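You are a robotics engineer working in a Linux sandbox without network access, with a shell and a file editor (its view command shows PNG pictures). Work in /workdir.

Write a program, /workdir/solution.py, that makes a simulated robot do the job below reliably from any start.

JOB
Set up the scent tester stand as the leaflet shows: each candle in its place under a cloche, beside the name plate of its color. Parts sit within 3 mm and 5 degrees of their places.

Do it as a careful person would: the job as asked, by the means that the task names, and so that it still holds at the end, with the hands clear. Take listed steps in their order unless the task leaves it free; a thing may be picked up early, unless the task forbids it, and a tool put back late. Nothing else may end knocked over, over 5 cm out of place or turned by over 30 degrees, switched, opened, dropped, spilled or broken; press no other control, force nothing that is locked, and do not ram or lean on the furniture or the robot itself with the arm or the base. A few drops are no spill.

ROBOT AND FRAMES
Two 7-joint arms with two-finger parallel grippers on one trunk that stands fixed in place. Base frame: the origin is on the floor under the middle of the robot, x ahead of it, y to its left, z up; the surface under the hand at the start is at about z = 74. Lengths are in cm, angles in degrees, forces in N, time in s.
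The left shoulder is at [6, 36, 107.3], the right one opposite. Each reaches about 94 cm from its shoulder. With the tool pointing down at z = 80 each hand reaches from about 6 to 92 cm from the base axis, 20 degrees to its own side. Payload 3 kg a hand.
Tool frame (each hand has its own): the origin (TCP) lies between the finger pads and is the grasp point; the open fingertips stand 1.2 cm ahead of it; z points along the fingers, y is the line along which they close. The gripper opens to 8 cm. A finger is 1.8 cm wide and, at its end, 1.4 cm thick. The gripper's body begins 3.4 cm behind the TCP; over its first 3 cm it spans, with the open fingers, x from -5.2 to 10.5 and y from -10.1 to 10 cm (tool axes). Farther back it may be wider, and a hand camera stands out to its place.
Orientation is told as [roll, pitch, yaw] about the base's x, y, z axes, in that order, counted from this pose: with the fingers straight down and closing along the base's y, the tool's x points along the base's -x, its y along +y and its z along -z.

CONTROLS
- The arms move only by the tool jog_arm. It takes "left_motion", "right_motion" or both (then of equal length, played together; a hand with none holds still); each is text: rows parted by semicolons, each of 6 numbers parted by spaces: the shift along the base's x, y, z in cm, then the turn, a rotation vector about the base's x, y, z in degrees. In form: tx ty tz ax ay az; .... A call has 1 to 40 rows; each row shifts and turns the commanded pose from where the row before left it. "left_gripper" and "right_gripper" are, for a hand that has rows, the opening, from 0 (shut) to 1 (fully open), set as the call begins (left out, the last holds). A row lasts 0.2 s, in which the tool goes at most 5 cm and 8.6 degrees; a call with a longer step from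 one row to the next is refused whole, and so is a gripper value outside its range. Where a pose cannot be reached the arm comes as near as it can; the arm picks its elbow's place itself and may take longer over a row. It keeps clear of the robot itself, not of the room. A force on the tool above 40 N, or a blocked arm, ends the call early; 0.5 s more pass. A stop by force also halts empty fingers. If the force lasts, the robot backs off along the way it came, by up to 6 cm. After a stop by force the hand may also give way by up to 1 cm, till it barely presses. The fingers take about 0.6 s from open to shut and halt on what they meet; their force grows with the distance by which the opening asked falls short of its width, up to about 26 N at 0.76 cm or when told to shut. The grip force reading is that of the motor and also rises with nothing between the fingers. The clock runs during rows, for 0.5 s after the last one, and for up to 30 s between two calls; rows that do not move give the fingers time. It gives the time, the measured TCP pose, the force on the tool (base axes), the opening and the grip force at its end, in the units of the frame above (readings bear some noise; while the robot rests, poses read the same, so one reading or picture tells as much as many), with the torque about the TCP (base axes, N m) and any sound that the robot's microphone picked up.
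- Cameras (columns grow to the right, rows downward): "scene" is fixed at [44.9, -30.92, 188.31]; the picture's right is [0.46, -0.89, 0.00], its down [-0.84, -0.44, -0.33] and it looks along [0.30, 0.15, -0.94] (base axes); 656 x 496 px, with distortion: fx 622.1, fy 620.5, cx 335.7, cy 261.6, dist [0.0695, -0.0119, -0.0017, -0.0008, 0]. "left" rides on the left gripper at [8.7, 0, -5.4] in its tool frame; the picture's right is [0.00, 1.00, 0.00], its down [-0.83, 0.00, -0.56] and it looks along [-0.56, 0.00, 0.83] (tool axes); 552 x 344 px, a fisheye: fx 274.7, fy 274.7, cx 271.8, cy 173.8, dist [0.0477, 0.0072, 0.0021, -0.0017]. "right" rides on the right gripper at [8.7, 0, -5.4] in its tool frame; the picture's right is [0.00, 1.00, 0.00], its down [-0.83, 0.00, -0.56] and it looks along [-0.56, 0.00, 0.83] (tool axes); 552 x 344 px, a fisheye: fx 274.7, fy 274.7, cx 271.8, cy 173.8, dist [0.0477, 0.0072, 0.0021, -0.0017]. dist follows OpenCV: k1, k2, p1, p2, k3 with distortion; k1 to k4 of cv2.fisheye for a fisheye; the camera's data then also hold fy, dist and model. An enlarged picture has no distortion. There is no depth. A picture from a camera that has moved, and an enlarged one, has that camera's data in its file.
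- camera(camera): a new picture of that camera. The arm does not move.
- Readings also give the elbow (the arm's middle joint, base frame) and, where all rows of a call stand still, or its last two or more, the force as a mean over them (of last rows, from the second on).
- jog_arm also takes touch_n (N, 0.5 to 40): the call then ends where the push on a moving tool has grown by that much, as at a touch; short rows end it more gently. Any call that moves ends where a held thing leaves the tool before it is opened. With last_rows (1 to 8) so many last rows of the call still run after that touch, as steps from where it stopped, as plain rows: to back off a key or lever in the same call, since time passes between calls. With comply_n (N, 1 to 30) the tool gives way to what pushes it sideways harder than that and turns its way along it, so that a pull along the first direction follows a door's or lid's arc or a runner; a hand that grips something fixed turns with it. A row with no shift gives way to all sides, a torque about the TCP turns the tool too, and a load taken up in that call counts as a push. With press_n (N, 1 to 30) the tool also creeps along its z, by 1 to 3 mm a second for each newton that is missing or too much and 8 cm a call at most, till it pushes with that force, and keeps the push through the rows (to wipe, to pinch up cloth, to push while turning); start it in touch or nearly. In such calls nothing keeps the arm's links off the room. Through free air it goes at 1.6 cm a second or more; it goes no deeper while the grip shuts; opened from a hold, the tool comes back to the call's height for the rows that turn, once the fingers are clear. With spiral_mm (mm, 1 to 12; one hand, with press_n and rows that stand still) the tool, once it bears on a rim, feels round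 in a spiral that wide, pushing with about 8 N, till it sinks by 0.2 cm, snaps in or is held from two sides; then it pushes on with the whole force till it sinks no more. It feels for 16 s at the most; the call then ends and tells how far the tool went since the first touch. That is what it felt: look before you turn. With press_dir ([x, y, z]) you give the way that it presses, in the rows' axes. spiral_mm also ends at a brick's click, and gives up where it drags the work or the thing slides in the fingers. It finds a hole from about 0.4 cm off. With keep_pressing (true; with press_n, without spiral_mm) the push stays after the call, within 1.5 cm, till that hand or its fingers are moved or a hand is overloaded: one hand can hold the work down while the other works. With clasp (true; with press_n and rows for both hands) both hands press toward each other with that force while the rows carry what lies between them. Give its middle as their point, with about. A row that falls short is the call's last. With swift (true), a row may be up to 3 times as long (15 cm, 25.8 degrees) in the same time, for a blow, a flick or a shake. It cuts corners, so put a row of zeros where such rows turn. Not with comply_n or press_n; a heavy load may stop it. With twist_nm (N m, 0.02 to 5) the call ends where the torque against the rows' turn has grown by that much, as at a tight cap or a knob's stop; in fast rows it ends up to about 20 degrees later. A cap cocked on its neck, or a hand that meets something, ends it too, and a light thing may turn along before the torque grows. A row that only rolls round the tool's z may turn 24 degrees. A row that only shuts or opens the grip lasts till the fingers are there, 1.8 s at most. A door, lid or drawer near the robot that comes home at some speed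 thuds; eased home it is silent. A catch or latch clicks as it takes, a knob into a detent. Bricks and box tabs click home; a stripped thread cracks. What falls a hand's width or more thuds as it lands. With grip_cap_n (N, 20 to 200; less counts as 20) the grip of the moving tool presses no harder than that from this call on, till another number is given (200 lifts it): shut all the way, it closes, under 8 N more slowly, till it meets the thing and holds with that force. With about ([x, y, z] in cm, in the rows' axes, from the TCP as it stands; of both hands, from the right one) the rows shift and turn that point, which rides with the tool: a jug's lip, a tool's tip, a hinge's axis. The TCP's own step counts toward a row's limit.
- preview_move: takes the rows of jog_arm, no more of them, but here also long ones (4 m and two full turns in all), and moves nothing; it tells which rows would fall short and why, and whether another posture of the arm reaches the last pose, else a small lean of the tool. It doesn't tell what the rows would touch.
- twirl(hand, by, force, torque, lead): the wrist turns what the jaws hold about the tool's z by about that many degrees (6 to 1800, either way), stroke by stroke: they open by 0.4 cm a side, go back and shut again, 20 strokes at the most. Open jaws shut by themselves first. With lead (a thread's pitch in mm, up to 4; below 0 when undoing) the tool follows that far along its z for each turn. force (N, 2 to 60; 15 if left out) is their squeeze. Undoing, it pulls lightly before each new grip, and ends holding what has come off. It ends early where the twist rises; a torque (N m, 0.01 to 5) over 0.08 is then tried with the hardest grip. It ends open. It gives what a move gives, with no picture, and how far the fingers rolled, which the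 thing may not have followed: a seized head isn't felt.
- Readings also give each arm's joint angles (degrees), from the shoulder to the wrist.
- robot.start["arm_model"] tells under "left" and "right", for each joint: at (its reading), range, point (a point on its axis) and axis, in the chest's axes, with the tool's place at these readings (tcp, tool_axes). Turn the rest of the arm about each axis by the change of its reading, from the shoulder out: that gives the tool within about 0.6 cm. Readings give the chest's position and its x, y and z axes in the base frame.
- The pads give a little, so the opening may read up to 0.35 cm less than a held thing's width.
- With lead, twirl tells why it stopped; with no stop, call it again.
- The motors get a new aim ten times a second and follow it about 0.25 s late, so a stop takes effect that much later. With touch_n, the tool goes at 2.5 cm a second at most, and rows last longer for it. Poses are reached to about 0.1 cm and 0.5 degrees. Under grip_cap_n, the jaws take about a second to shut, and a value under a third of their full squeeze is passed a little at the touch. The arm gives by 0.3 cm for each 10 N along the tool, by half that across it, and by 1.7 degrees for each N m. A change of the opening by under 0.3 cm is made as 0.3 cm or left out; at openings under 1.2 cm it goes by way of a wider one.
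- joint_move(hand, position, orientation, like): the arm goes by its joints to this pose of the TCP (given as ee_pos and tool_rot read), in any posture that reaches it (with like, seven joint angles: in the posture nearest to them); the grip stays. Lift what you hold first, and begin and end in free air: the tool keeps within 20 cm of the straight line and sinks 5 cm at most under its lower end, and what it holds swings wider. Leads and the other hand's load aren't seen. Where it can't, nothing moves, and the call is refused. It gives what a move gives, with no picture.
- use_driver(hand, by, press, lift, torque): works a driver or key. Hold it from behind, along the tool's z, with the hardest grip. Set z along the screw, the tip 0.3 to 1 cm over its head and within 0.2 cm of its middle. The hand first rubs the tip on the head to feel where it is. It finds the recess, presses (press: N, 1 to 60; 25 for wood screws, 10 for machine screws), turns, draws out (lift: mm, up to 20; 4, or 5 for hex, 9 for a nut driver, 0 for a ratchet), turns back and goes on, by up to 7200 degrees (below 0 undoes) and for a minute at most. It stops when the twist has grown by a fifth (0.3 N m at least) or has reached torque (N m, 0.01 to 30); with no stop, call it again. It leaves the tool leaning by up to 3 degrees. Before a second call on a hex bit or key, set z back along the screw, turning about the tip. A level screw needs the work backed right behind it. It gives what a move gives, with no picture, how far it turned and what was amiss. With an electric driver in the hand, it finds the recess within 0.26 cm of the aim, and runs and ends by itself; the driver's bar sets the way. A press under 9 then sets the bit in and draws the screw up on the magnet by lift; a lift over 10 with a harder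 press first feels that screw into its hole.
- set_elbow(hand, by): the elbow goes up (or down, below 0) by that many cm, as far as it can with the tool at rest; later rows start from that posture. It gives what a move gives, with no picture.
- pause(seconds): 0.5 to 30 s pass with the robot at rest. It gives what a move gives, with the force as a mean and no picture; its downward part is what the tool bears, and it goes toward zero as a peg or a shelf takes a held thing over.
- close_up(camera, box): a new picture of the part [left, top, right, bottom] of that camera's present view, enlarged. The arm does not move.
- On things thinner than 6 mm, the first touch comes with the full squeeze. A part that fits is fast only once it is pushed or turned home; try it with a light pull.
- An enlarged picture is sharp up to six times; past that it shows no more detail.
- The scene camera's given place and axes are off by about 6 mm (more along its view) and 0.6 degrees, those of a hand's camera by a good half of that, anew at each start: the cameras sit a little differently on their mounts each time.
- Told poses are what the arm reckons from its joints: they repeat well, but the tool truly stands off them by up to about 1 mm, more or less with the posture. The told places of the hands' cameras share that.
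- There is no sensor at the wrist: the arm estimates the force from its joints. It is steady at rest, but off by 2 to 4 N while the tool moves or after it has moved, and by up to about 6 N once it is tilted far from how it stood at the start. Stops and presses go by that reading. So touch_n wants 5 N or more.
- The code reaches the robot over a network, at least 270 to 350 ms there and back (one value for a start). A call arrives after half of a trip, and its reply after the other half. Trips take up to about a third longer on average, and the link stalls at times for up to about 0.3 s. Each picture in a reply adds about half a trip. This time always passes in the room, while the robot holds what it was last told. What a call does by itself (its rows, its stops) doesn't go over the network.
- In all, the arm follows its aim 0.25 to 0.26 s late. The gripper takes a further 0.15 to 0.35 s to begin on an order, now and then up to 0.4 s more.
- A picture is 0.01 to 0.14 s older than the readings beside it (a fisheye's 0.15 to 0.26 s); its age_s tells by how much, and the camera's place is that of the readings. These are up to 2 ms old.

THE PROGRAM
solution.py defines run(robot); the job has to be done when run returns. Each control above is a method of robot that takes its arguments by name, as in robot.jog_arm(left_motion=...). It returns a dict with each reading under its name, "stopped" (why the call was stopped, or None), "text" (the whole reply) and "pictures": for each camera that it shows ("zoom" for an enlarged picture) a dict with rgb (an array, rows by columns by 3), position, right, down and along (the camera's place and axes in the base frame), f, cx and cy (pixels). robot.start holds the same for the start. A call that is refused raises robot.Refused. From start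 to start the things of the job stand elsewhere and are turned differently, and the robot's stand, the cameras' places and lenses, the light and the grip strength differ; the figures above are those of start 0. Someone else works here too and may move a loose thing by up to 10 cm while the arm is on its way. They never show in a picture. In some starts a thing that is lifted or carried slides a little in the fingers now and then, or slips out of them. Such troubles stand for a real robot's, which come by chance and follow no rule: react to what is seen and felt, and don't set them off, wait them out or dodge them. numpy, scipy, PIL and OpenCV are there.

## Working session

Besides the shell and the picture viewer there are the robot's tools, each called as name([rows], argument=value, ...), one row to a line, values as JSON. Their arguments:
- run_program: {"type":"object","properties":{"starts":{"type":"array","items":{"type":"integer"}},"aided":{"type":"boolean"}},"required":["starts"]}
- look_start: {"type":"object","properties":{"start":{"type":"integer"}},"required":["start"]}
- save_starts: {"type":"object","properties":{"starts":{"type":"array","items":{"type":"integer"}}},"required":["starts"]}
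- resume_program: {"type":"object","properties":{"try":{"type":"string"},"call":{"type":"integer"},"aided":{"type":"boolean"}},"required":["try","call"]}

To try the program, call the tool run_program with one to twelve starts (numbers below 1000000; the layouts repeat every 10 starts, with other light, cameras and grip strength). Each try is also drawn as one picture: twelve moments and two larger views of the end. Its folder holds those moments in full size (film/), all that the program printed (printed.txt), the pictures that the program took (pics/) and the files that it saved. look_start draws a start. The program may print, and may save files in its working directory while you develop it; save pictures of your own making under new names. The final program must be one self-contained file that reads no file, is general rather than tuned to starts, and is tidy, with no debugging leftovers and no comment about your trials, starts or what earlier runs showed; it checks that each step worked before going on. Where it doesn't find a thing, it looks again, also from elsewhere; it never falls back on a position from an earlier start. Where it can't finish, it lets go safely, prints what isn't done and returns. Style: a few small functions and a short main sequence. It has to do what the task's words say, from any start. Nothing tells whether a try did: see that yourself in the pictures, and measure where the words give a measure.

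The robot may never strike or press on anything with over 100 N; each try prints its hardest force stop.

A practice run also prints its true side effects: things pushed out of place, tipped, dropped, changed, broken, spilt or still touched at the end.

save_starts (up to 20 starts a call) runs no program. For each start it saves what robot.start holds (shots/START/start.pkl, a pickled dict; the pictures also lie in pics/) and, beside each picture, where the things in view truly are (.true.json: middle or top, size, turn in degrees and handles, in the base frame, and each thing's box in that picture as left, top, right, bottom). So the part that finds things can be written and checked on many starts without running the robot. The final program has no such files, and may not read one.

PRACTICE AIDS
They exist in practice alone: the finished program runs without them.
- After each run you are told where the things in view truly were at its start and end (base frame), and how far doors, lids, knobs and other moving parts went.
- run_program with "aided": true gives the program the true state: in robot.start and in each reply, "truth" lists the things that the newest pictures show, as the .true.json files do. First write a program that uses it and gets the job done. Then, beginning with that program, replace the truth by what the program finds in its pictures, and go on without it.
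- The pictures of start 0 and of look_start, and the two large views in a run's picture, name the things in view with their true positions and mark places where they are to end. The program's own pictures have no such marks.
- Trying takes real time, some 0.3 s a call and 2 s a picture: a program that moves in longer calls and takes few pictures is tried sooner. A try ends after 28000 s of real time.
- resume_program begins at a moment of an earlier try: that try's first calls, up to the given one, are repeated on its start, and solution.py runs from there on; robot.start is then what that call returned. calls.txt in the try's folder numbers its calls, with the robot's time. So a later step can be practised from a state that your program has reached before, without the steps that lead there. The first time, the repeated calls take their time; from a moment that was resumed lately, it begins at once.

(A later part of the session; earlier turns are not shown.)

```bash
cd /workdir && cat src/g_job.py; cat devlog.py
```

```text
# ---------------------------------------------------------------- handling

ENTRY = {"side": 1.1, "tier": 1.4, "header": 3.1, "plate": 0.8, "candle": 0.6, "cloche": 2.5, "cup": 1.0}  # depth of seat
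PUSH = {"side": 12, "tier": 12, "header": 12}  # force that ends a descent, if not the gentle one
GENTLE = 8


def near(part, goal, beside, off=0.3):
    """Whether all of a part's foot is no more than so far beside, and so far above or below, where it belongs."""
    foot = part.shape.pieces[part.shape.pieces[:, 0, 2] == 0, 0]
    miss = apply(part.T, foot) - apply(goal, foot)
    return norm(miss[:, :2]).max() < beside and np.abs(miss[:, 2]).max() < off


def holds(bench, plan):
    return max(plan.hold.width - 0.5, 0.08) < bench.gap(plan.hand) < plan.hold.width + 0.4


def check_held(bench, part, plan, supports=()):
    """Finds where the part now sits in the fingers."""
    pivot = 2 if plan.hold is PINCH else 1 if supports and not part.round else 0.15  # else it is hard to see
    spread = (CLAMPED if plan.hold.width < 1 else HELD) * [1, 1, 1, 1, pivot, 1]
    if not holds(bench, plan):
        raise Trouble(f"the {part.name} is not in the fingers")
    bench.measure(part, plan.hand, supports, spread, bench.tool(plan.hand))


def ease_out(bench, header, hand):
    """Raises the pinched header's far end, then its near end. It rights itself in the pads as it leaves the rack."""
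    slant = np.arccos(-bench.tool(hand)[2, 2]) - np.radians(3)
    for _ in range(4):  # the gap is narrower than this while the header leans on the rack's rim, where it would jam
        if bench.gap(hand) < 0.57 / np.cos(slant) + 1.55 * np.tan(slant):
            bench.follow(hand, [shifted(bench.tool(hand), 0.12 * header.T[:3, 1])])
    tool, corner = bench.tool(hand), (13.5, 0, 1.1)
    poses = [header.T @ about(corner, "y", angle) @ inv(header.T) @ tool for angle in np.linspace(0, 9, 6)[1:]]
    for back, up in [(0, 0.4)] * 2 + [(0.15, 0.2)] * 4 + [(0.4, 0.8)] * 3:
        poses.append(shifted(poses[-1], header.T[:3, :3] @ [0, -back, up]))
    bench.follow(hand, poses)


def confirm(bench, part, view):
    """Makes sure that a part and its neighbours still stand where they did."""
    before = part.T
    if bench.refit(part, [view]) < SEEN or not near(part, before, 1):
        bench.put(part, before)
        raise Trouble(f"the {part.name} is not where it was")
    bench.review([view], part)
    if bench.lost:
        raise Trouble(f"the {bench.lost[0].name} is not where it was")


def pick(bench, part, plan, goal):
    """Looks at a part that is bound for a pose, takes it and lifts it."""
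    hand = plan.hand
    confirm(bench, part, bench.visit(hand, above(part.T @ plan.start @ plan.grip, 12), gap=plan.gap,
                                     grip_cap_n=30 if part.kind in ("side", "tier") else 20))
    T, part.route = part.T @ plan.start @ plan.grip, [part.T, goal @ plan.end]
    touch = {} if plan.hold is PINCH else {"touch_n": GENTLE}
    there = bench.glide(hand, above(T, 3.5), pace=1.5) and bench.glide(hand, above(T, -0.2 * lies(part.T)), pace=0.4, **touch)
    if not there and norm(between(bench.tool(hand), T)[:3]) > 0.4:
        raise Trouble(f"the fingers met something at the {part.name}")
    if bench.shut(hand) < max(plan.hold.width - 0.5, 0.08):
        raise Trouble(f"the fingers missed the {part.name}")
    if plan.hold is PINCH:
        ease_out(bench, part, hand)
    bench.glide(hand, above(bench.tool(hand), 2), above(bench.tool(hand), 6), pace=1)
    part.T = bench.tool(hand) @ inv(plan.grip)
    bench.load = (part, plan, part.route[plan.hold is PINCH])
    check_held(bench, part, plan)


def carry(bench, part, hand, goal, far=False, **options):
    """Moves a hand so that its part comes to a pose."""
    grip = inv(part.T) @ bench.tool(hand)
    try:
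        return bench.travel(hand, drawn_in(hand, goal @ grip), part) if far else bench.glide(hand, goal @ grip, **options)
    finally:
        part.T = bench.tool(hand) @ inv(grip)


def release(bench, plan):
    bench.set_gap(plan.hand, plan.gap)
    bench.load, tool = None, bench.tool(plan.hand)
    clear = above(tool, 3) if tool[2, 2] < -0.6 else tool @ pose(-4 * UP)
    bench.glide(plan.hand, clear, above(clear, 7), pace=1)


def set_down(bench, part, plan, place):
    """Stands the held part at a place; one that is held by its end comes down on its other end first."""
    hand, goal = plan.hand, place @ about((13.5, 0, 0), "y", -3 * (plan.hold is PINCH))
    carry(bench, part, hand, above(goal, 5), far=True)
    check_held(bench, part, plan)
    carry(bench, part, hand, above(goal, 1.5), pace=1)
    carry(bench, part, hand, above(goal, -0.6), pace=0.15, touch_n=GENTLE)
    release(bench, plan)
    part.T = place


def insert(bench, part, plan, seat, supports):
    """Brings the held part over its seat, lines it up by both cameras, lowers it and lets go once it is home."""
    hand, entry = plan.hand, ENTRY[part.kind]
    located = not (part.clear or plan.hold.drop)  # by its seat, once it is down

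    def goal(height=0.0):
        return above(seat() @ plan.end, height)

    carry(bench, part, hand, goal(entry + 2.5), far=True)
    tool = goal() @ inv(part.T) @ bench.tool(hand)
    tools = [tool, bench.tool(hand), above(tool, 10)]
    bench.travel(OTHER[hand], bench.viewpoint(OTHER[hand], part, goal(entry / 2), tools), gap=8)
    for _ in range(4):
        for _ in range(4):
            check_held(bench, part, plan, supports)
            if near(part, goal(entry + 0.5), 0.2, 0.35):
                break
            carry(bench, part, hand, goal(entry + 0.5), pace=0.5, touch_n=GENTLE)
        carry(bench, part, hand, goal(entry + 0.3), pace=0.2)
        carry(bench, part, hand, goal(plan.hold.drop or -0.3), pace=0.2, touch_n=PUSH.get(part.kind, GENTLE))
        check_held(bench, part, plan, supports)
        if near(part, goal(plan.hold.drop), 0.45 if located else 0.2, min(entry * 0.6, 0.45)):
            break
        carry(bench, part, hand, above(part.T, entry + 0.5), pace=0.5)
    else:
        bench.lost.append(bench.stand[0])
        raise Trouble(f"the {part.name} does not go home")
    release(bench, plan)
    part.T = seat()
    bench.measure(part, hand, supports, LOOSE if part.clear else PLACED)
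    if not near(part, seat(), 0.25 if part.clear else 0.3):
        raise Trouble(f"the {part.name} does not sit right")


def let_go(bench):
    """Stands what a hand still holds at a safe place, and takes both hands out of the way."""
    if bench.load and holds(bench, bench.load[1]):
        part, plan, place = bench.load
        carry(bench, part, plan.hand, above(part.T, 4), pace=1)
        bench.go_home(OTHER[plan.hand])
        try:
            set_down(bench, part, plan, place)
        except Trouble:
            bench.glide(plan.hand, above(bench.tool(plan.hand), -6), pace=0.3, touch_n=GENTLE)
    bench.load = None
    for hand in HANDS:
        if bench.gap(hand) < 7.5 and bench.readings[f"{hand}_gripper_force"] > 5:
            bench.set_gap(hand, bench.gap(hand) + 0.8)
    for hand in sorted(HANDS, key=lambda hand: -bench.tool(hand)[2, 3]):
        bench.go_home(hand)


def persist(bench, part, step):
    """Repeats a step till it says that it is done; after trouble the part is looked for anew."""
    for _ in range(7):
        try:
            if bench.lost:
                let_go(bench)
            for other in list(dict.fromkeys(bench.lost)):
                bench.find_again(other)
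            bench.lost = []
            if step():
                return
        except Trouble as trouble:
            print(f"Trying again: {trouble}.")
            bench.lost.append(part)
    raise Stuck(f"the {part.name} could not be moved")


def push(bench, part, hand, start, end):
    """Pushes a fallen part along what it lies on, with shut fingers."""
    confirm(bench, part, bench.visit(hand, above(start, 12), gap=0))
    bench.glide(hand, above(start, 3), pace=1.5)
    bench.glide(hand, above(start, -0.1), pace=0.2, touch_n=GENTLE)
    bench.glide(hand, shifted(bench.tool(hand), between(start, end)[:3] + 0.1 * UP), pace=0.4, touch_n=15)
    part.T = shifted(part.T, between(start, bench.tool(hand))[:3] * [0.9, 0.9, 0])
    bench.glide(hand, above(bench.tool(hand), 6), pace=1)


def ways_to_take(bench, part):
    """The ways to take a part; loose things that leave the hand no room are moved first, or a fallen part itself."""
    if not takes(part, part.T, bench.around(part)):
        loose = [other for other in bench.parts if other.round and other is not part and other not in bench.stand]
        for plan in takes(part, part.T, bench.around(part, *loose))[:1]:
            T = part.T @ plan.start @ plan.grip
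            for other in loose:
                if strain(plan.hand, T, plan.gap, Solids([other])) == np.inf:
                    put_aside(bench, other, keep_off=[bench.part(plan.hand, above(T, height)) for height in (0, -4, -8)])
    return takes(part, part.T, bench.around(part))


def put_aside(bench, part, places=(), keep_off=(), then=None):
    """Moves a part to one of some places or to a free one; if asked, to one from where it can go on to a pose."""
    def step():
        ways = ways_to_take(bench, part)
        for place in [*places, *free_places(bench, part, resting(part.kind, part.T), keep_off)]:
            plan = plan_move(bench, part, ways, place)
            if plan and (then is None or plan_move(bench, part, takes(part, place, bench.around(part)), then)):
                pick(bench, part, plan, place)
                set_down(bench, part, plan, place @ plan.end)
                if lies(part.route[0]):
                    bench.lost.append(part)  # it settles as it is let go
                return True
        shove = lies(part.T) and plan_push(bench, part)
        if shove:
            push(bench, part, *shove)
        raise Trouble(f"there was no room to take the {part.name}")
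    persist(bench, part, step)


def install(bench, part, seat, supports):
    """Puts a part in its seat, which is a function of the supports as they stand."""
    def step():
        if not part.round and any(near(part, seat() @ turn, 0.3) for turn in turns(part)):
            return True
        if part.round and lies(part.T):
            places = free_places(bench, part, np.eye(4))[:5]
            return put_aside(bench, part, places, then=places[0])
        plan = plan_move(bench, part, ways_to_take(bench, part), seat())
        if plan is None:
            return put_aside(bench, part, then=seat())
        pick(bench, part, plan, seat())
        insert(bench, part, plan, seat, supports)
        return True
    persist(bench, part, step)
    bench.stand.append(part)
    return part


def slide_base(bench, base):
    """Clears the way and draws the base, by its round well, square to the robot and near enough for both arms."""
    def sweep(y):
        near, square = flat(66.8, y, bench.table, yaw_of(base.T)), flat(66.8, y, bench.table, -90)
        return [moved(A, between(A, B) * share) for A, B in ((base.T, near), (near, square))
                for share in np.linspace(0, 1, int(norm(between(A, B)) / 0.8) + 2)[1:]]

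    def in_way(poses):
        swept = Solids([Part("base", T) for T in poses])
        return [p for p in bench.around(base)[1:] if swept.distance(p.points()).min() < (1 if p.round else 0.4)]

    def step():
        poses = min((sweep(base.T[1, 3] + dy) for dy in (0, -1, 1, -2, 2, -3)),
                    key=lambda poses: sum(1 if p.round else 99 for p in in_way(poses)))
        for part in in_way(poses):
            put_aside(bench, part, keep_off=[Part("base", T) for T in [base.T, *poses[::4], poses[-1]]])
        solids, passed = Solids(bench.around(base)), (base.T, poses[len(poses) // 2], poses[-1])
        hooks = [(hand, aimed(WELL + [0, 0, 1.8], yaw)) for hand in HANDS for yaw in range(0, 360, 30)]
        hand, hook = min(hooks, key=lambda h: sum(strain(h[0], T @ h[1], 1, solids) for T in passed))
        confirm(bench, base, bench.visit(hand, above(base.T @ hook, 15), gap=0, grip_cap_n=200))
        if not (bench.glide(hand, above(base.T @ hook, 3)) and bench.glide(hand, base.T @ hook, pace=0.2, touch_n=GENTLE)):
            raise Trouble("the fingers missed the base's well")
        bench.set_gap(hand, 2)
        bench.follow(hand, [T @ hook for T in sweep(poses[-1][1, 3])])
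        base.T = bench.tool(hand) @ inv(hook)
        base.T = flat(*base.T[:2, 3], bench.table, yaw_of(base.T))
        bench.set_gap(hand, 0)
        bench.glide(hand, above(bench.tool(hand), 4), pace=1)
        if bench.refit(base, [bench.visit(hand, viewing(base.T[:3, 3], 0, 0, 30), gap=8)], reach=2) < SEEN:
            raise Trouble("the base did not follow")
        return near(base, poses[-1], 1)
    persist(bench, base, step)


# ---------------------------------------------------------------- the job


def on(support, place):
    return lambda: support.T @ pose(place)


def across(sides, place):
    """A seat that spans the same place on the left and on the right side."""
    def seat():
        left, right = (apply(side.T, place) for side in sides)
        return flat(*(left + right) / 2, np.degrees(np.arctan2(*(right - left)[1::-1])))
    return seat


def bring_forward(bench, base):
    """Moves the loose things that would be hard to get at once the frame stands."""
    frame = [Part("side", base.T @ pose(GROOVE * [x, 1, 1])) for x in (-1, 1)]
    frame.append(Part("header", base.T @ pose(GROOVE * [0, 1, 1] + NOTCH)))

    def handy(part, T):
        return any(plan.cost < 3 for plan in takes(part, T, frame + bench.around(part)[:1]))

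    for part in [part for part in bench.parts if part.round and not handy(part, part.T)]:
        places = (T for T in free_places(bench, part, np.eye(4)) if T[0, 3] < 72 and handy(part, T))
        put_aside(bench, part, list(islice(places, 3)))


def assemble(bench):
    bench.survey()
    base, header = bench.stand[0], bench.kit("header")[0]
    slide_base(bench, base)
    put_aside(bench, header, [base.T @ pose(LEDGE)])  # once the sides stand, the arm can't get at the header's rack
    bring_forward(bench, base)
    sides = [install(bench, side, on(base, GROOVE * [x, 1, 1]), [base])
             for x, side in zip((-1, 1), sorted(bench.kit("side"), key=lambda part: -part.T[1, 3]))]
    lower, upper = (install(bench, tier, across(sides, step), [base, *sides]) for tier, step in zip(bench.kit("tier"), STEPS))
    install(bench, header, across(sides, NOTCH), [upper, *sides])
    places = {"green": (lower, 1), "purple": (lower, -1), "pink": (upper, 1), "yellow": (upper, -1)}
    for kind, place in (("plate", SLOT), ("candle", DISH)):
        for colour, (tier, x) in places.items():
            install(bench, bench.kit(kind, colour)[0], on(tier, place * [x, 1, 1]), [base, tier])
    for tier, x in places.values():
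        cloche = min(bench.kit("cloche"), key=lambda part: norm(part.T[:3, 3] - base.T[:3, 3]))
        install(bench, cloche, on(tier, (DISH[0] * x, 0, 1.2)), [base, tier])
    install(bench, bench.kit("cup")[0], on(base, WELL), [base, lower])


def run(robot):
    bench = Bench(robot)
    try:
        assemble(bench)
        print("The stand is set up.")
    except (Trouble, Stuck, robot.Refused) as trouble:
        print(f"Not finished: {trouble}. In place: {', '.join(part.name for part in bench.stand) or 'nothing'}.")
    with suppress(Trouble, robot.Refused):
        let_go(bench)


# ======================= DEV ONLY
import pickle as _pk, time as _tm, base64 as _b64, traceback as _tb
np.set_printoptions(precision=2, suppress=True, linewidth=200)
_print = print; _LOG = open('log.txt', 'w', buffering=1)
def print(*a):
    _print(*a, file=_LOG)
    if _D.loud and not str(a[0]).startswith((' ', 'add', 'plan', '===', 'table', 'checkp')): _print(*a)
class _D: all = False; loud = True; n = 0; truth = []; ck = []; fits = []; depth = 0; step = 0; bench = None
def _tp(T): return np.r_[T[:3, 3], Rotation.from_matrix(T[:3, :3]).as_euler('xyz', degrees=True)]
class _Robot:
    def __init__(s, r):
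        s.r = r; s.start = r.start; s.Refused = r.Refused
        if _RESUME:
            _D.n = _RESUME[-1]['n']; a, b = s.camera(camera='left'), s.camera(camera='right')
            s.start = {**r.start, **b, 'pictures': {**a['pictures'], **b['pictures']}}
    def __getattr__(s, k):
        def f(**a):
            out = getattr(s.r, k)(**a); _D.n += 1
            for p in out.get('pictures', {}).values(): p['call'] = _D.n
            if out.get('truth'): _D.truth = out['truth']
            if k == 'jog_arm' and _D.verbose:
                h = 'left' if 'left_motion' in a else 'right'
                if a.get('touch_n') or a.get(h + '_gripper') == 0 or _D.all: print(f'    #{_D.n} jog {h[0]}', out[h + '_ee_pos'], 'F', out[h + '_contact_force'], 'gap', out[h + '_finger_gap'], out[h + '_gripper_force'])
            if out.get('stopped'):
                h = 'left' if 'left_motion' in a else 'right'
                print(f'   #{_D.n} STOP', str(out['stopped'])[:90], out[h + '_ee_pos'], out[h + '_contact_force'])
            snd = [l for l in out.get('text', '').split('\n') if 'sound' in l.lower() or 'heard' in l.lower()]
            if snd: print(f'   #{_D.n} SOUND', snd)
            return out
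        return f
def _vs_truth(part):
    things = _D.truth['things'] if isinstance(_D.truth, dict) else _D.truth
    key = {'side': 'stepped', 'header': 'header'}.get(part.kind, part.kind)
    ts = [t for t in things if key in t['name'] and (not part.colour or part.colour in t['name'])]
    if not ts: return ''
    c = apply(part.T, [0, 0, ts[0]['size'][2] / 2]); t = min(ts, key=lambda t: norm(c - t['centre']))
    if norm(c - t['centre']) > 15: return ''
    return f" dT={c - t['centre']} dyaw={0 if part.round else (yaw_of(part.T) - t['yaw'] + 90) % 180 - 90:.1f} tilt={t['tilt']}"
def _lite(p): return (p.kind, p.colour, p.T.copy(), p.shape.solids if p.kind == 'hand' else None)
_fit = fit
def fit(freedoms, parts, views, others=(), reach=1.0):
    rec = dict(n=_D.n, parts=[_lite(p) for p in parts], others=[_lite(p) for p in others], reach=reach,
               views=[(v.hand, {k: x for k, x in v.lens.items() if k != 'rgb'}, v.T.copy(), [_lite(p) for p in v.screens]) for v in views],
               freedoms=[([('p', parts.index(t)) if t in parts else ('v', views.index(t)) for t in f[0] if t in parts or t in views], *[np.array(x) for x in f[1:]]) for f in freedoms])
    out = _fit(freedoms, parts, views, others, reach)
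    rec.update(after=[p.T.copy() for p in parts], vafter=[v.T.copy() for v in views], share=[out[p] for p in parts]); _D.fits.append(rec)
    return out
def _wrap(owner, name, after=None, before=None):
    f = getattr(owner, name) if owner else globals()[name]
    def g(*a, **k):
        c = before(*a, **k) if before else None
        r = f(*a, **k)
        if after: after(r, c, *a, **k)
        return r
    setattr(owner, name, g) if owner else globals().__setitem__(name, g)
def _log_measure(r, T0, b, part, hand, *a, **k):
    print(f'  #{_D.n} f{len(_D.fits) - 1} measure {part.name} at {_tp(part.T)} moved {between(T0, part.T)} sh', ' '.join(f'{v:.2f}' for v in r.values()), f'gap {b.gap(hand)}' + _vs_truth(part))
def _log_refit(r, T0, b, part, views, *a, **k):
    if len(views) < 3: print(f'  #{_D.n} f{len(_D.fits) - 1} refit {part.name} at {_tp(part.T)} moved {between(T0, part.T)[[0, 1, 5]]} sh {r:.2f}' + _vs_truth(part))
    else: _D.last = getattr(_D, 'last', []) + [round(float(r), 2)]
def _log_add(r, c, b, part, views):
    print(f'add {part.name} {_tp(part.T)} {_D.last} nv={len(views)}' + _vs_truth(part)); _D.last = []
def _log_plan(r, t0, b, part, ways, end, *a, **k):
    start = part.T
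    if r: print(f'plan {part.name} ->{end[:3, 3]}', r and f'{r.hand} cost {r.cost:.2f} {tuple(round(float(x), 2) for x in r.hold[:7])} tool0 {bearing(start @ r.start @ r.grip)} tool1 {bearing(end @ r.end @ r.grip)}', f'{_tm.process_time() - t0:.1f}s')
def _log_error(r, c, part, goal, *a):
    if _D.verbose: print(f'      err {r} {between(goal, part.T)}')
_D.verbose = True
def _log_follow(r, c, b, hand, poses, *a, **k):
    if not r and not b.readings['stopped']: print(f'   #{_D.n} MISS {hand} {between(b.tool(hand), poses[-1])} to {bearing(poses[-1])} q {b.readings[hand + "_joint angles"]}', repr(b.readings.get('text', ''))[:300])
_wrap(Arms, 'follow', _log_follow)
_wrap(Bench, 'measure', _log_measure, lambda b, part, *a, **k: part.T.copy())
_wrap(Bench, 'refit', _log_refit, lambda b, part, *a, **k: part.T.copy())
_wrap(Bench, 'add', _log_add)
_wrap(Bench, 'find_again', lambda r, c, b, part: (print(f'  #{_D.n} FOUND {part.name} {_tp(part.T)} {getattr(_D, "last", 0)}' + _vs_truth(part)), setattr(_D, 'last', [])))
_wrap(Bench, 'calibrate', lambda r, c, b, *a: print('table', round(b.table, 2), [_tp(m) for m in b.mount.values()]))
_wrap(None, 'plan_move', _log_plan, lambda *a, **k: _tm.process_time())
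_wrap(None, 'near', _log_error)
_wrap(Bench, 'travel', lambda r, c, b, hand, T, *a, **k: print(f'     #{_D.n} q {hand[0]} {np.round(b.readings[hand + "_joint angles"])} at {bearing(T).round()}') if _D.verbose else None)
_wrap(Bench, 'unwind', lambda r, c, b, hand: print(f'  #{_D.n} UNWIND {hand} {c} -> {b.readings[hand + "_joint angles"]}'), lambda b, hand: b.readings[hand + "_joint angles"])
_wrap(Bench, 'viewpoint', lambda r, c, b, hand, part, place, *a: print(f'  view {part.name} {hand} eye {(apply(r, CAMERA) - place[:3, 3]).round()} {bearing(r).round()}'))
_wrap(None, 'ease_out', lambda *a: setattr(_D, 'all', False), lambda *a: setattr(_D, 'all', True))
_wrap(None, 'plan_push', lambda r, c, b, part: print('plan push', r and (r[0], bearing(r[1]), r[2][:3, 3])))
def _save():
    _pk.dump(dict(ck=_D.ck, fits=_D.fits), open('dev.pkl', 'wb'))
def _state(b): return dict(parts=[_lite(p)[:3] for p in b.parts], stand=[b.parts.index(p) for p in b.stand], mount=dict(b.mount), table=b.table, n=_D.n)
def _top(owner, name):
    f = getattr(owner, name) if owner else globals()[name]
    def g(b, *a, **k):
        if _D.depth: return f(b, *a, **k)
        i = _D.step; _D.step += 1
        if _RESUME and i < len(_RESUME):
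            if i == 0:
                s = _RESUME[-1]; b.parts = [Part(kd, T, c) for kd, c, T in s['parts']]; b.stand = [b.parts[0]]; b.mount = s['mount']; b.table = s['table']
            b.stand[:] = [b.parts[j] for j in _RESUME[i]['stand']]; _D.ck.append(_RESUME[i])
            return b.stand[-1]
        if i >= _STOP: raise SystemExit
        _D.depth += 1
        print(f'=== step {i} {name} {a[0].name if a else ""} call {_D.n} t={b.readings["t"]:.0f} cpu={_tm.process_time():.0f}')
        try: r = f(b, *a, **k)
        finally: _D.depth -= 1
        _D.ck.append(_state(b))
        return r
    setattr(owner, name, g) if owner else globals().__setitem__(name, g)
for _o, _n in ((Bench, 'survey'), (None, 'slide_base'), (None, 'put_aside'), (None, 'install')): _top(_o, _n)
_run = run
def run(robot):
    try: _run(_Robot(robot))
    except SystemExit: pass
    except Exception: print(_tb.format_exc()[-700:])
    finally: _save(); print('checkpoints', [c['n'] for c in _D.ck], f'cpu={_tm.process_time():.0f}')
```

```bash
cd /workdir && cat mock.py mk.sh stat.py t15.py ed.py; ls runs | tail -30; cat runs/037_start232/printed.txt | cut -c1-400 | head -60
```

```text
"""kinematic mock: python mock.py LAYOUT"""
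import sys,glob,pickle,time,os
n=int(sys.argv[1]); os.makedirs(f'/tmp/mock{n}',exist_ok=True); os.chdir(f'/tmp/mock{n}')
for f in sorted(glob.glob('/workdir/src/*.py')): exec(compile(open(f).read(),f,'exec'),globals())
start=pickle.load(open(f'/workdir/shots/{n}/start.pkl','rb'))
ck=pickle.load(open(f'/workdir/runs/013_start10{n}/dev.pkl','rb'))['ck'][0]
class Fake:
    Refused=ValueError
    def __init__(s):
        s.start=start; s.r={k:v for k,v in start.items()}; s.T={h:pose(start[h+'_ee_pos'],rot('xyz',start[h+'_tool_rot'])@DOWN) for h in HANDS}; s.b=None
    def jog_arm(s,**a):
        h='left' if 'left_motion' in a else 'right'; b=s.b; worst=(9,None); wa=9
        if h+'_gripper' in a: s.r[h+'_finger_gap']=max(a[h+'_gripper']*8,getattr(s,'width',0) if a[h+'_gripper']==0 else 0)
        others=[p for p in b.around() if p is not getattr(s,'held',None)]; S=Solids(others); own=[p for p in others for _ in p.shape.solids]
        ob=b.balls(OTHER[h])[::3]
        for row in a[h+'_motion'].split(';'):
            d=np.array(row.split(),float); assert norm(d[:3])<=5 and norm(d[3:])<=8.6,d
            s.T[h]=moved(s.T[h],d); s.r['t']+=.2
            if norm(d)>.3:
                B=arm_balls(h,s.T[h],s.r[h+'_finger_gap']); r=S.room(B); wa=min(wa,apart(B[::3],ob))
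                if r.min()<worst[0]: worst=(r.min(),own[r.argmin()].name,s.T[h][:3,3].round(1))
                if not reaches(h,s.T[h],-.1): print('  !unreach',h,bearing(s.T[h]))
        if worst[0]<0: print('  !near',h,worst)
        if wa<1: print('  !arms',h,round(wa,1),s.T[h][:3,3])
        s.r[h+'_ee_pos']=s.T[h][:3,3]; s.r[h+'_tool_rot']=Rotation.from_matrix(s.T[h][:3,:3]@DOWN).as_euler('xyz',degrees=True); s.r['stopped']=None
        return dict(s.r)
F=Fake()
def survey(b):
    b.parts=[Part(k,T,c) for k,c,T in ck['parts']]; b.stand=[b.parts[0]]; b.table=ck['table']; F.b=b
    for p in b.parts: p.T=flat(*p.T[:2,3],b.table+FOOT.get(p.kind,0),yaw_of(p.T))
    b.kit('header')[0].T[0,3]=90.9
Bench.survey=survey
Bench.look=lambda *a,**k:None
Bench.review=lambda *a,**k:None
Bench.refit=lambda *a,**k:1
Bench.measure=lambda b,part,hand,supports=(),*a,**k:dict.fromkeys([part,*supports],1)
_pick=pick
def pick(b,part,plan,*a):
    F.held=part; F.width=plan.hold.width; return _pick(b,part,plan,*a)
_near=near
exec(open('/workdir/devlog.py').read()); _STOP=99; _RESUME=None; _D.verbose=False
Bench.refit=lambda *a,**k:1
Bench.measure=lambda b,part,hand,supports=(),*a,**k:dict.fromkeys([part,*supports],1)
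near=lambda p,g,*a:True if not (a==(0.2,0.35) or a==(1,) or a==(0.3,)) else _near(p,g,*a)
run(F)
def why(part,T,hands=HANDS,holds=None,pitches=(0,10,-10,18,-18,25,-25,30,35),without=()):
    b=F.b; others=b.around(part,*without)+[Part(part.kind,T)]; S=Solids(others); own=[p for p in others for _ in p.shape.solids]
    for hand,hold,pitch in product(hands,holds or HOLDS[part.kind],pitches):
        height = hold.tips + 1.2 * np.cos(np.radians(pitch)) + 0.9 * abs(np.sin(np.radians(pitch)))
        grip, gap = aimed((hold.x, hold.y, height), hold.yaw, pitch), max(hold.width + 0.8, 2); res=[]
        for turn in turns(part):
            P0=T@turn@grip
            if not reaches(hand,P0,.1): continue
            w=[]
            for i,P in enumerate([above(P0,d) for d in (0,1.5,4,8,12)]):
                B=arm_balls(hand,drawn_in(hand,P),gap); D=S.distances(B[:,:3])-B[:,3]; k,j=np.unravel_index(D.argmin(),D.shape)
                w.append((round(float(D.min()),2),own[k].name,i,apply(inv(P),B[j,:3]).round(1).tolist(),round(float(bearing(P0)[5]))))
            res.append(min(w))
        if res: _print(hand,hold.yaw,hold.tips,pitch,max(res))
if len(sys.argv)>2: b=F.b; base=b.stand[0]; exec(sys.argv[2])
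export OMP_NUM_THREADS=1 OPENBLAS_NUM_THREADS=1
printf '%s\n' "$@" | xargs -P2 -I{} sh -c 'timeout 280 python /workdir/mock.py {} > /tmp/mock{}.out 2>&1'
for n in "$@"; do echo "--- $n: $(grep -v checkpoints /tmp/mock$n.out | tail -3) $(grep -o 'cpu=.*' /tmp/mock$n.out)"; done
"""stat.py RUNGLOB: large in-hand moves, stops and retries"""
import sys,glob,re,numpy as np
for d in sorted(glob.glob('/workdir/runs/'+sys.argv[1]+'*')):
    print('##',d.split('/')[-1]); step=''; n=0; miss=0
    for l in open(d+'/log.txt'):
        l=re.sub(' +',' ',l).replace('[ ','[').replace(' ]',']').strip()
        if l.startswith('==='): step=' '.join(l.split()[2:6]); n=0
        m=re.search(r'measure (.*) at \[(.*?)\] moved \[(.*?)\] sh (.*?) gap',l)
        if m:
            v=np.array(m[3].split(),float); n+=1
            if np.linalg.norm(v[:3])>.5 or np.linalg.norm(v[3:])>6 or float(m[4].split()[0])<.42: print('  ',step,f'm{n}',l.split()[0],'z',m[2].split()[2],'moved',v,'sh',m[4])
            if n==7: print('  ',step,'many measures')
        elif ("MISS" in l and (miss:=globals().get("miss",0)+1)>3): pass
        elif "Trying" in l or 'Not fin' in l or 'left the tool' in l or 'FOUND' in l or 'MISS' in l or ('STOP' in l and 'changed by as much' not in l): print('  ',step,l[:150])
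from fv import *
import re
r=sys.argv[1]; name=sys.argv[2]
L=[re.sub(r' +',' ',l).replace('[ ','[') for l in open(rundir(r)+'/log.txt')]; n=0; stop=False
for l in L:
    if 'STOP' in l: stop=True
    m=re.search(r'f(\d+) measure '+name,l)
    if m:
        f=dev(r)['fits'][int(m[1])]
        if len(f['parts'])==3 and (stop or 'all' in sys.argv):
            P,B,T=f['after']; rel=inv(T)@P; d=re.search(r'dT=\[(.*?)\]',l); d=np.array(d[1].split(),float) if d else np.zeros(3)
            print(m[1],'rel',tp(rel).round(2),'tier',tp(T)[[0,1,2,5]].round(2),'true plate',(apply(P,[0,0,2])-d).round(2),l[l.find('gap'):].split()[1]); n+=1
        stop=False
        if n>=int(sys.argv[3]): break
def sub(f,a,b,n=1):
    s=open('/workdir/src/'+f).read(); assert s.count(a)==n,(f,a,s.count(a)); open('/workdir/src/'+f,'w').write(s.replace(a,b))
def span(f,a,z,b):
    """replace from the start of a up to (not including) z"""
    s=open('/workdir/src/'+f).read(); assert s.count(a)==1,(f,a,s.count(a)); i=s.index(a); j=s.index(z,i+1) if z else len(s); open('/workdir/src/'+f,'w').write(s[:i]+b+s[j:])
033_start213
033_start215
033_start216
033_start217
033_start219
034_start100
034_start101
034_start103
034_start107
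035_start220
035_start221
035_start222
035_start223
035_start224
035_start225
035_start226
035_start227
035_start228
035_start229
036_start230
036_start231
036_start232
036_start233
036_start234
036_start235
036_start236
036_start237
036_start238
036_start239
037_start232
start [64.05, -6.95, 81.65] [0.8, -0.3, 1.8] 0.32 stopped in row 10 (left hand): the force on the tool changed by as much as was asked; the commanded pose now lies on the row's line, as far along as the tool got [([66.9, -9.4, 74.8], 0), ([64.0, -6.8, 81.4], 2)]
    ["left joints allow a turn about the tool's z of: [170.0, -200.0]", "stopped in row 10 (left hand): the force on the tool changed by as much as was asked; the commanded pose now lies on the row's line, as far along as the tool got"]
spiral t=684.7 [64.01, -6.96, 81.11] [-0.5, 0.0, 3.4] 0.32 stopped in row 2 (left hand): it sank and bears again, or is held from two sides; the commanded pose is now the measured one [([66.9, -9.4, 74.8], 0), ([64.0, -6.8, 80.9], 0)]
    ["left joints allow a turn about the tool's z of: [170.0, -200.0]", 'the left tool went since the first touch: [-0.09, 0.1, -0.53]', 'stopped in row 2 (left hand): it sank and bears again, or is held from two sides; the commanded pose is now the measured one']
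spiral t=702.7 [64.05, -6.43, 81.13] [-4.9, -4.9, 10.4] 0.32 None [([66.8, -9.4, 74.8], 0), ([64.0, -6.3, 81.0], 0)]
    ["left joints allow a turn about the tool's z of: [180.0, -200.0]", 'the left tool went since the first touch: [0.02, 0.53, 0.01]']
down -0.25 [64.19, -6.34, 81.21] [-3.1, -1.2, 3.1] 0.32 stopped in row 7 (left hand): the force on the tool changed by as much as was asked; the commanded pose now lies on the row's line, as far along as the tool got [([66.9, -9.2, 74.8], 0), ([64.2, -6.2, 81.0], 1)]
    ["left joints allow a turn about the tool's z of: [170.0, -200.0]", "stopped in row 7 (left hand): the force on the tool changed by as much as was asked; the commanded pose now lies on the row's line, as far along as the tool got"]
spiral t=725.6 [64.2, -6.37, 81.07] [2.5, 2.6, 8.9] 0.32 None [([67.2, -8.7, 74.8], 0), ([64.2, -6.2, 80.9], 1)]
    ["left joints allow a turn about the tool's z of: [180.0, -200.0]", 'the left tool went since the first touch: [-0.01, -0.02, -0.05]']
down 0.45 [63.98, -6.03, 81.58] [2.8, -0.6, 0.2] 0.32 stopped in row 6 (left hand): the force on the tool changed by as much as was asked; the commanded pose now lies on the row's line, as far along as the tool got [([67.0, -8.7, 74.8], 0), ([63.9, -5.9, 81.4], 1)]
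    ["left joints allow a turn about the tool's z of: [180.0, -200.0]", "stopped in row 6 (left hand): the force on the tool changed by as much as was asked; the commanded pose now lies on the row's line, as far along as the tool got"]
spiral t=748.9 [63.96, -6.15, 81.09] [-2.6, 2.1, 12.5] 0.32 None [([66.8, -8.4, 74.8], 0), ([63.9, -6.0, 80.9], 1)]
    ["left joints allow a turn about the tool's z of: [180.0, -190.0]", 'the left tool went since the first touch: [-0.05, -0.11, 0.02]']
down 0.25 [63.93, -5.92, 81.1] [-0.1, -0.8, 1.2] 0.32 stopped in row 8 (left hand): the force on the tool changed by as much as was asked; the commanded pose now lies on the row's line, as far along as the tool got [([66.8, -8.4, 74.8], 0), ([63.9, -5.8, 81.0], 0)]
    ["left joints allow a turn about the tool's z of: [180.0, -200.0]", "stopped in row 8 (left hand): the force on the tool changed by as much as was asked; the commanded pose now lies on the row's line, as far along as the tool got"]
spiral t=772.0 [63.9, -5.91, 81.07] [5.2, -0.3, 7.8] 0.32 None [([66.9, -8.2, 74.8], 0), ([63.9, -5.7, 80.9], 1)]
    ["left joints allow a turn about the tool's z of: [180.0, -190.0]", 'the left tool went since the first touch: [-0.06, 0.02, 0.02]']
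```

```bash
cd /workdir; time sh mk.sh 7 8; grep -n "Trying\|!near\|!arms\|Not fin" /tmp/mock7/log.txt | head -20
```

```text
--- 7: Trying again: there was no room to take the green plate. 
--- 8: Trying again: there was no room to take the green plate. 
3:  !near right (np.float64(-0.4000345781982361), 'base', array([ 65.3, -19.1,  76.3]))
22:Trying again: there was no room to take the green plate.
real	0m23.978s
user	0m42.781s
sys	0m0.114s
```

```bash
cd /workdir && python mock.py 7 "
p=b.kit('plate','green')[0]; _print(_tp(p.T)); why(p,p.T)
for q in b.parts: _print(q.name,_tp(q.T)[[0,1,2,5]])
" 2>&1 | tail -70
```

```text
Trying again: there was no room to take the green plate.
[ 84.3    0.24  74.49   0.     0.   -89.88]
left 90 1.1 30 (-1.98, 'side', 0, [0.0, -7.0, -13.0], 0)
left 90 1.1 35 (-2.94, 'side', 0, [0.0, -7.0, -13.0], 0)
left 90 1.8 25 (-0.98, 'side', 0, [0.0, -7.0, -13.0], 0)
left 90 1.8 30 (-1.98, 'side', 0, [0.0, -7.0, -13.0], 0)
left 90 1.8 35 (-2.94, 'side', 0, [0.0, -7.0, -13.0], 0)
left 90 2.5 25 (-0.98, 'side', 0, [0.0, -7.0, -13.0], 0)
left 90 2.5 30 (-1.98, 'side', 0, [0.0, -7.0, -13.0], 0)
left 90 2.5 35 (-2.94, 'side', 0, [0.0, -7.0, -13.0], 0)
left 90 3.45 25 (-0.98, 'side', 0, [0.0, -7.0, -13.0], 0)
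left 90 3.45 30 (-1.98, 'side', 0, [0.0, -7.0, -13.0], 0)
left 90 3.45 35 (-2.94, 'side', 0, [0.0, -7.0, -13.0], 0)
right 90 1.1 30 (-1.98, 'side', 0, [0.0, -7.0, -13.0], 0)
right 90 1.1 35 (-2.94, 'side', 0, [0.0, -7.0, -13.0], 0)
right 90 1.8 30 (-1.98, 'side', 0, [0.0, -7.0, -13.0], 0)
right 90 1.8 35 (-2.94, 'side', 0, [0.0, -7.0, -13.0], 0)
right 90 2.5 30 (-1.98, 'side', 0, [0.0, -7.0, -13.0], 0)
right 90 2.5 35 (-2.94, 'side', 0, [0.0, -7.0, -13.0], 0)
right 90 3.45 25 (-0.98, 'side', 0, [0.0, -7.0, -13.0], 0)
right 90 3.45 30 (-1.98, 'side', 0, [0.0, -7.0, -13.0], 0)
right 90 3.45 35 (-2.94, 'side', 0, [0.0, -7.0, -13.0], 0)
base [ 66.8  -19.05  73.89 -90.  ]
tier [ 64.   -19.05  78.39 -90.  ]
tier [ 70.72 -19.05  83.19 -90.  ]
green candle [ 59.2    6.32  73.89 -90.24]
purple candle [ 64.73   8.29  73.89 -89.92]
pink candle [ 62.19  -0.61  73.89 -90.  ]
yellow candle [ 74.55   3.71  73.89 -90.25]
header [ 75.6  -19.05  89.29 -90.  ]
header rack [ 91.05 -19.06  73.89 -90.12]
side [ 69.    -7.05  74.39 -90.  ]
side [ 69.   -31.05  74.39 -90.  ]
side rack [ 75.36 -57.53  73.89 -89.87]
green plate [ 84.3    0.24  74.49 -89.88]
purple plate [ 79.42   0.59  74.49 -90.44]
pink plate [ 84.61   7.24  74.49 -90.62]
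yellow plate [ 79.03   6.97  74.49 -90.77]
plate rack [ 81.84   3.76  73.89 -90.43]
cup [ 78.64 -44.95  73.89 -90.06]
cloche [ 60.01 -38.54  73.89 -90.68]
cloche [ 71.38 -46.18  73.89 -90.34]
cloche [ 81.85 -38.24  73.89 -91.08]
cloche [ 59.95 -48.73  73.89 -91.14]
```

```bash
cd /workdir && grep -h "plan green plate" runs/03[235]_start2[012][78]/log.txt | cut -c1-220; grep -n "(0, 7, -13\|-13, 2.8" src_03*/d_arm.py; ls runs/032_start207 runs/032_start207/film; grep -n "green plate" runs/032_start207/log.txt | head -8 | cut -c1-200
```

```text
plan green plate ->[ 64.09 -21.82  78.8 ] left cost 3.82 (90.0, 4.4, 0.0, 0.0, 2.4, 0.0, 0.0) tool0 [ 84.33   0.3   78.35  -0.07 -24.87  -0.08] tool1 [ 64.03 -21.82  82.66   0.02 -25.84  -0.66] 0.0s
plan green plate ->[ 64.16 -21.92  78.84] left cost 4.03 (90.0, 4.4, 0.0, 0.0, 2.4, 0.0, 0.0) tool0 [ 84.38   0.21  78.37  -0.   -25.07  -0.59] tool1 [ 64.11 -21.93  82.71   0.15 -25.81  -0.56] 0.0s
plan green plate ->[ 63.9  -21.96  78.93] left cost 6.95 (90.0, 4.4, 0.0, 0.0, 1.8, 2.7, 0.0) tool0 [ 84.36   0.31  77.78  -0.26 -25.11   0.3 ] tool1 [ 63.86 -21.98  82.19   0.28 -25.67  -0.49] 0.0s
plan green plate ->[ 64.03 -21.65  78.86] left cost 6.68 (90.0, 4.4, 0.0, 0.0, 1.8, 2.7, 0.0) tool0 [ 84.4    0.51  77.92   0.08 -29.85   0.7 ] tool1 [ 64.01 -21.66  82.15   0.24 -30.28   0.06] 0.0s
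src_031/d_arm.py:72:    balls += [(0, 0, z, 4.7) for z in (-13, -17, -21)] + [(0, 7, -13, 2.8), (0, -8, -10, 2.2)]
src_033/d_arm.py:72:    balls += [(0, 0, z, 4.7) for z in (-13, -17, -21)] + [(0, 7, -13, 2.8), (0, -8, -10, 2.2)]
src_035/d_arm.py:72:    balls += [(0, 0, z, 4.7) for z in (-13, -17, -21)] + [(0, 7, -13, 2.8), (0, -8, -10, 2.2)]
runs/032_start207:
calls.txt
dev.pkl
film
film.png
log.txt
pics
printed.txt
solution.py

runs/032_start207/film:
00_0s.png
01_46s.png
02_121s.png
03_208s.png
04_299s.png
05_417s.png
06_580s.png
07_802s.png
08_1058s.png
09_1302s.png
10_1531s.png
11_1715s.png
13:add green plate [ 84.33   0.3   74.49  -0.13  -0.06 -90.09] [0.5] nv=16 dT=[-0.17 -0.2  -0.11] dyaw=-0.1 tilt=0
137:=== step 8 install green plate call 179 t=502 cpu=105
138:plan green plate ->[ 64.09 -21.82  78.8 ] left cost 3.82 (90.0, 4.4, 0.0, 0.0, 2.4, 0.0, 0.0) tool0 [ 84.33   0.3   78.35  -0.07 -24.87  -0.08] tool1 [ 64.03 -21.82  82.66   0.02 -25.84  -0.66] 0.
139:  #182 f82 refit green plate at [ 84.63   0.5   74.48  -0.12  -0.04 -89.92] moved [0.3  0.2  0.18] sh 0.69 dT=[ 0.13 -0.   -0.12] dyaw=0.1 tilt=0
143:  #187 f83 measure green plate at [ 84.79   0.52  80.59  -0.42   0.2  -89.57] moved [ 0.2   0.05 -0.02  0.2   0.02 -0.07] sh 0.84 gap 4.36 dT=[ 0.31  0.02 -0.11] dyaw=0.4 tilt=0
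144:  #192 f84 measure green plate at [ 64.   -21.82  82.14   2.23  -0.1  -91.66] moved [-0.14  0.01  0.12 -0.23 -1.04 -0.75] sh 0.78 0.57 0.76 gap 4.36 dT=[0.13 0.09 0.03] dyaw=-0.7 tilt=2
147:  #195 f85 measure green plate at [ 64.11 -21.77  80.09   0.61  -0.08 -90.5 ] moved [-0.06 -0.04 -0.   -0.41 -0.09 -0.26] sh 0.77 0.61 0.76 gap 4.36 dT=[ 0.09  0.04 -0.01] dyaw=-0.5 tilt=0
150:  #199 f86 measure green plate at [ 64.11 -21.81  78.87  -1.28  -0.06 -90.32] moved [-0.02 -0.   -0.02  0.22  1.5   0.26] sh 0.80 0.63 0.74 gap 4.36 dT=[ 0.06  0.09 -0.03] dyaw=-0.3 tilt=1
```

View /workdir/start0/pics/000_scene.png

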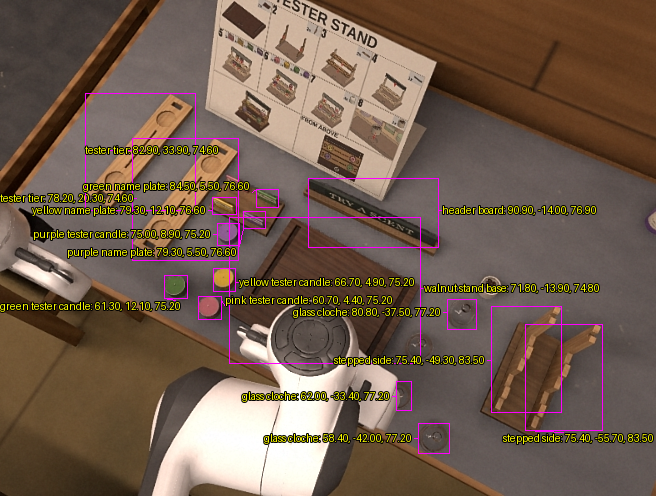

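```bash
cd /workdir && cat fv.py dv.py | head -90; ls runs/036_start234/film runs/036_start234/pics | head -40; grep -n "green candle" runs/036_start234/log.txt | cut -c1-220 | head
```

```text
"""fv.py RUN fitindex... : draws fits (after); library: loadfit(run,i)"""
from dv import *
def rundir(r): return sorted(glob.glob(f'/workdir/runs/{r}*'))[0]
_C={}
def dev(r):
    if r not in _C: _C[r]=pickle.load(open(rundir(r)+'/dev.pkl','rb'))
    return _C[r]
def unl(p): return Part(p[0],p[2].copy(),p[1],Shape(p[3]) if p[3] is not None else None)
def picfile(r,call):
    calls=[int(l.split()[0]) for l in open(rundir(r)+'/calls.txt') if l.split()[0].isdigit() and l.split()[-1] in ('camera','close_up')]
    fs=sorted(glob.glob(rundir(r)+'/pics/*.png'),key=lambda f:int(f.split('/')[-1].split('_')[0]))
    return fs[calls.index(call)-len(calls)]
def loadfit(r,i,after=True):
    f=dev(r)['fits'][i]; V=[]
    for k,(h,lens,T,scr) in enumerate(f['views']):
        fn=picfile(r,lens['call'])
        v=View(h,dict(lens,rgb=cv2.imread(fn)[:,:,::-1].copy()),screens=[unl(p) for p in scr]); v.T=(f['vafter'][k] if after else T).copy(); V.append(v)
    P=[unl(p) for p in f['parts']]
    if after:
        for p,T in zip(P,f['after']): p.T=T.copy()
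    fr=[([P[j] if t=='p' else V[j] for t,j in x[0]],*x[1:]) for x in f['freedoms']]
    return fr,P,V,[unl(p) for p in f['others']],f['reach']
def crop(v,P,O,size=520,margin=25,gain=1.4):
    px=v.project(P[0].points()); H,W=v.image.shape[:2]
    lo=np.clip(px.min(0)-margin,0,[W-40,H-40]).astype(int); hi=np.clip(px.max(0)+margin,lo+40,[W,H]).astype(int)
    k=max(1,int(size*1.0/max(hi-lo)+.5)); im=draw(v,P,O,k,gain,[*lo,*hi]); s=size/max(im.shape[:2])
    im=cv2.resize(im,None,fx=s,fy=s,interpolation=cv2.INTER_AREA); out=np.zeros((size,size,3),np.uint8); out[:im.shape[0],:im.shape[1]]=im[:size,:size]; return out
if __name__=='__main__':
    ims=[]
    for i in sys.argv[2:]:
        fr,P,V,O,_=loadfit(sys.argv[1],int(i))
        ims+=[crop(v,P,O) for v in V]
    vt.sheet(ims,min(len(ims),3 if len(ims)!=4 else 2),'/workdir/tmp/a.png')
"""dev helpers"""
import pickle, json, glob, time, sys
import numpy as np, cv2
for f in sorted(glob.glob('/workdir/src/*.py')): exec(compile(open(f).read(),f,'exec'),globals())
import vt
np.set_printoptions(precision=3,suppress=True,linewidth=160)
def draw(view,parts,others=(),k=2,gain=1.5,box=None):
    im=np.clip(cv2.resize(view.lens['rgb'][:,:,::-1],None,fx=k,fy=k,interpolation=cv2.INTER_CUBIC)*float(gain),0,255).astype(np.uint8)
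    S=Solids([*parts,*others,*view.screens])
    for p in parts:
        pc=outline(p,view.T[:3,3])
        if not len(pc): continue
        pc=pc[~S.hide(view.T[:3,3],pc.mean(1))]
        pc=np.stack([pc[:,0]*.8+pc[:,1]*.2,pc[:,0]*.2+pc[:,1]*.8],1)
        for a,b in np.clip((view.project(pc)+.5)*k-.5,-9999,9999):
            cv2.line(im,tuple((a*16).astype(int)),tuple((b*16).astype(int)),(255,255,0),1,cv2.LINE_AA,4)
    if box: im=im[box[1]*k:box[3]*k,box[0]*k:box[2]*k]
    return im
def truth(n): return json.load(open(glob.glob(f'/workdir/shots/{n%10}/pics/*scene.true.json')[0]))
def tp(T): return np.r_[T[:3,3],Rotation.from_matrix(T[:3,:3]).as_euler('xyz',degrees=True)]
def ortho(v,T,O,U,V,ur,vr,s=60,gain=1.5,step=1):
    u=np.arange(ur[0],ur[1],1/s); w=np.arange(vr[1],vr[0],-1/s)
    P=apply(T,np.array(O,float)+u[None,:,None]*np.array(U,float)+w[:,None,None]*np.array(V,float))
    m=v.project(P).astype(np.float32)
    im=cv2.remap(v.lens['rgb'][:,:,::-1].copy(),m[...,0],m[...,1],cv2.INTER_CUBIC)
    im=np.clip(im*float(gain),0,255).astype(np.uint8)
    for a in np.arange(np.ceil(ur[0]),ur[1],step):
        x=int(round((a-ur[0])*s)); cv2.putText(im,f'{a:g}',(x-5,12),0,0.4,(0,255,255),1)
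        for b in np.arange(np.ceil(vr[0]),vr[1],step):
            y=int(round((vr[1]-b)*s)); cv2.drawMarker(im,(x,y),(255,255,0),cv2.MARKER_CROSS,4,1)
    for b in np.arange(np.ceil(vr[0]),vr[1],step): cv2.putText(im,f'{b:g}',(0,int((vr[1]-b)*s)+4),0,0.4,(0,255,255),1)
    return im
def tpart(n,name,kind,k=0):
    t=[t for t in truth(n)['things'] if name in t['name']][k]
    return Part(kind,flat(*t['centre'][:2],t['foot_top_z'][0]-.08,t['yaw']))
def dimfit(make,p0,sig,cases,reach=.4,iters=4,slop=(.06,.06,.06,.05,.05,.05)):
    """cases: list of (parts[(part,spread)], views, others). shape params fitted jointly; returns params"""
    p=np.array(p0,float)
    for it in range(iters):
        sh=make(p); d=[]
        for k in range(len(p)):
            q=p.copy(); q[k]+=1e-4; s2=make(q)
            d.append((np.r_[s2.pieces.mean(1),s2.skin[0]]-np.r_[sh.pieces.mean(1),sh.skin[0]])/1e-4)
        d=np.array(d); mids=np.r_[sh.pieces.mean(1),sh.skin[0]]
        cols=len(p)+sum(6*len(c[0])+6*len(c[1]) for c in cases); rows=[]; at=len(p); upd=[]
        for parts,views,others in cases:
            for part,_ in parts: part.shape=sh
            pa={part:at+6*i for i,(part,_) in enumerate(parts)}; at+=6*len(parts)
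            upd+=[(part,pa[part],np.array(s)) for part,s in parts]
            for v in views:
                S=Solids([*[a for a,_ in parts],*others,*v.screens])
                for part,spread in parts:
                    m,a,o,s=find_edges(v,part,S,reach)
                    if not len(m): continue
                    J=np.zeros((len(m),cols)); T=part.T
                    idx=norm(apply(inv(T),m)[:,None]-mids).argmin(1)
                    J[:,:len(p)]=(d[:,idx]*(a@T[:3,:3])).sum(-1).T*sig
runs/036_start234/film:
00_0s.png
01_47s.png
02_87s.png
03_152s.png
04_226s.png
05_337s.png
06_471s.png
07_654s.png
08_915s.png
09_1082s.png
10_1274s.png
11_1430s.png

runs/036_start234/pics:
000_left.json
000_left.png
000_right.json
000_right.png
000_scene.json
000_scene.png
004_left.json
004_left.png
006_left.json
006_left.png
009_left.json
009_left.png
011_left.json
011_left.png
016_right.json
016_right.png
018_right.json
018_right.png
021_right.json
021_right.png
023_right.json
023_right.png
026_right.json
026_right.png
028_right.json
25:add green candle [ 62.44  12.21  73.91   0.     0.03 -90.17] [0.55] nv=16 dT=[-0.06 -0.09 -0.09] dyaw=0.0 tilt=0
236:  #220 f99 refit green candle at [ 62.41  12.13  73.9    0.02   0.05 -90.27] moved [-0.03 -0.07 -0.1 ] sh 0.56 dT=[-0.09 -0.17 -0.1 ] dyaw=0.0 tilt=0
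315:  #305 f144 refit green candle at [ 62.34  12.09  73.89   0.03   0.05 -90.2 ] moved [-0.1  -0.12 -0.03] sh 0.56 dT=[-0.16 -0.21 -0.11] dyaw=0.0 tilt=0
389:=== step 12 install green candle call 381 t=1044 cpu=183
390:plan green candle ->[62.   15.99 73.91] right cost 0.55 (0.0, 3.8, 0.0, 0.0, 0.7, 0.0, 0.0) tool0 [62.44 12.21 75.81  0.02 -0.02 44.83] tool1 [62.   15.99 75.81  0.    0.   45.  ] 0.4s
391:plan green candle ->[62.   17.99 73.91] right cost 0.55 (0.0, 3.8, 0.0, 0.0, 0.7, 0.0, 0.0) tool0 [62.44 12.21 75.81  0.02 -0.02 44.83] tool1 [62.   17.99 75.81  0.    0.   45.  ] 0.4s
392:plan green candle ->[65.   19.99 73.91] left cost 0.56 (0.0, 3.8, 0.0, 0.0, 0.7, 0.0, 0.0) tool0 [ 62.44  12.21  75.81   0.03   0.01 -30.17] tool1 [ 65.    19.99  75.81   0.     0.   -15.  ] 0.2s
393:plan green candle ->[62.   23.99 73.91] left cost 0.57 (0.0, 3.8, 0.0, 0.0, 0.7, 0.0, 0.0) tool0 [ 62.44  12.21  75.81   0.03   0.01 -30.17] tool1 [ 62.    23.99  75.81   0.     0.   -15.  ] 0.2s
394:plan green candle ->[68.   23.99 73.91] left cost 0.57 (0.0, 3.8, 0.0, 0.0, 0.7, 0.0, 0.0) tool0 [ 62.44  12.21  75.81   0.03   0.01 -30.17] tool1 [ 68.    23.99  75.81   0.     0.   -15.  ] 0.2s
395:plan green candle ->[71.   23.99 73.91] left cost 0.57 (0.0, 3.8, 0.0, 0.0, 0.7, 0.0, 0.0) tool0 [ 62.44  12.21  75.81   0.03   0.01 -30.17] tool1 [ 71.    23.99  75.81   0.     0.   -15.  ] 0.2s
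```

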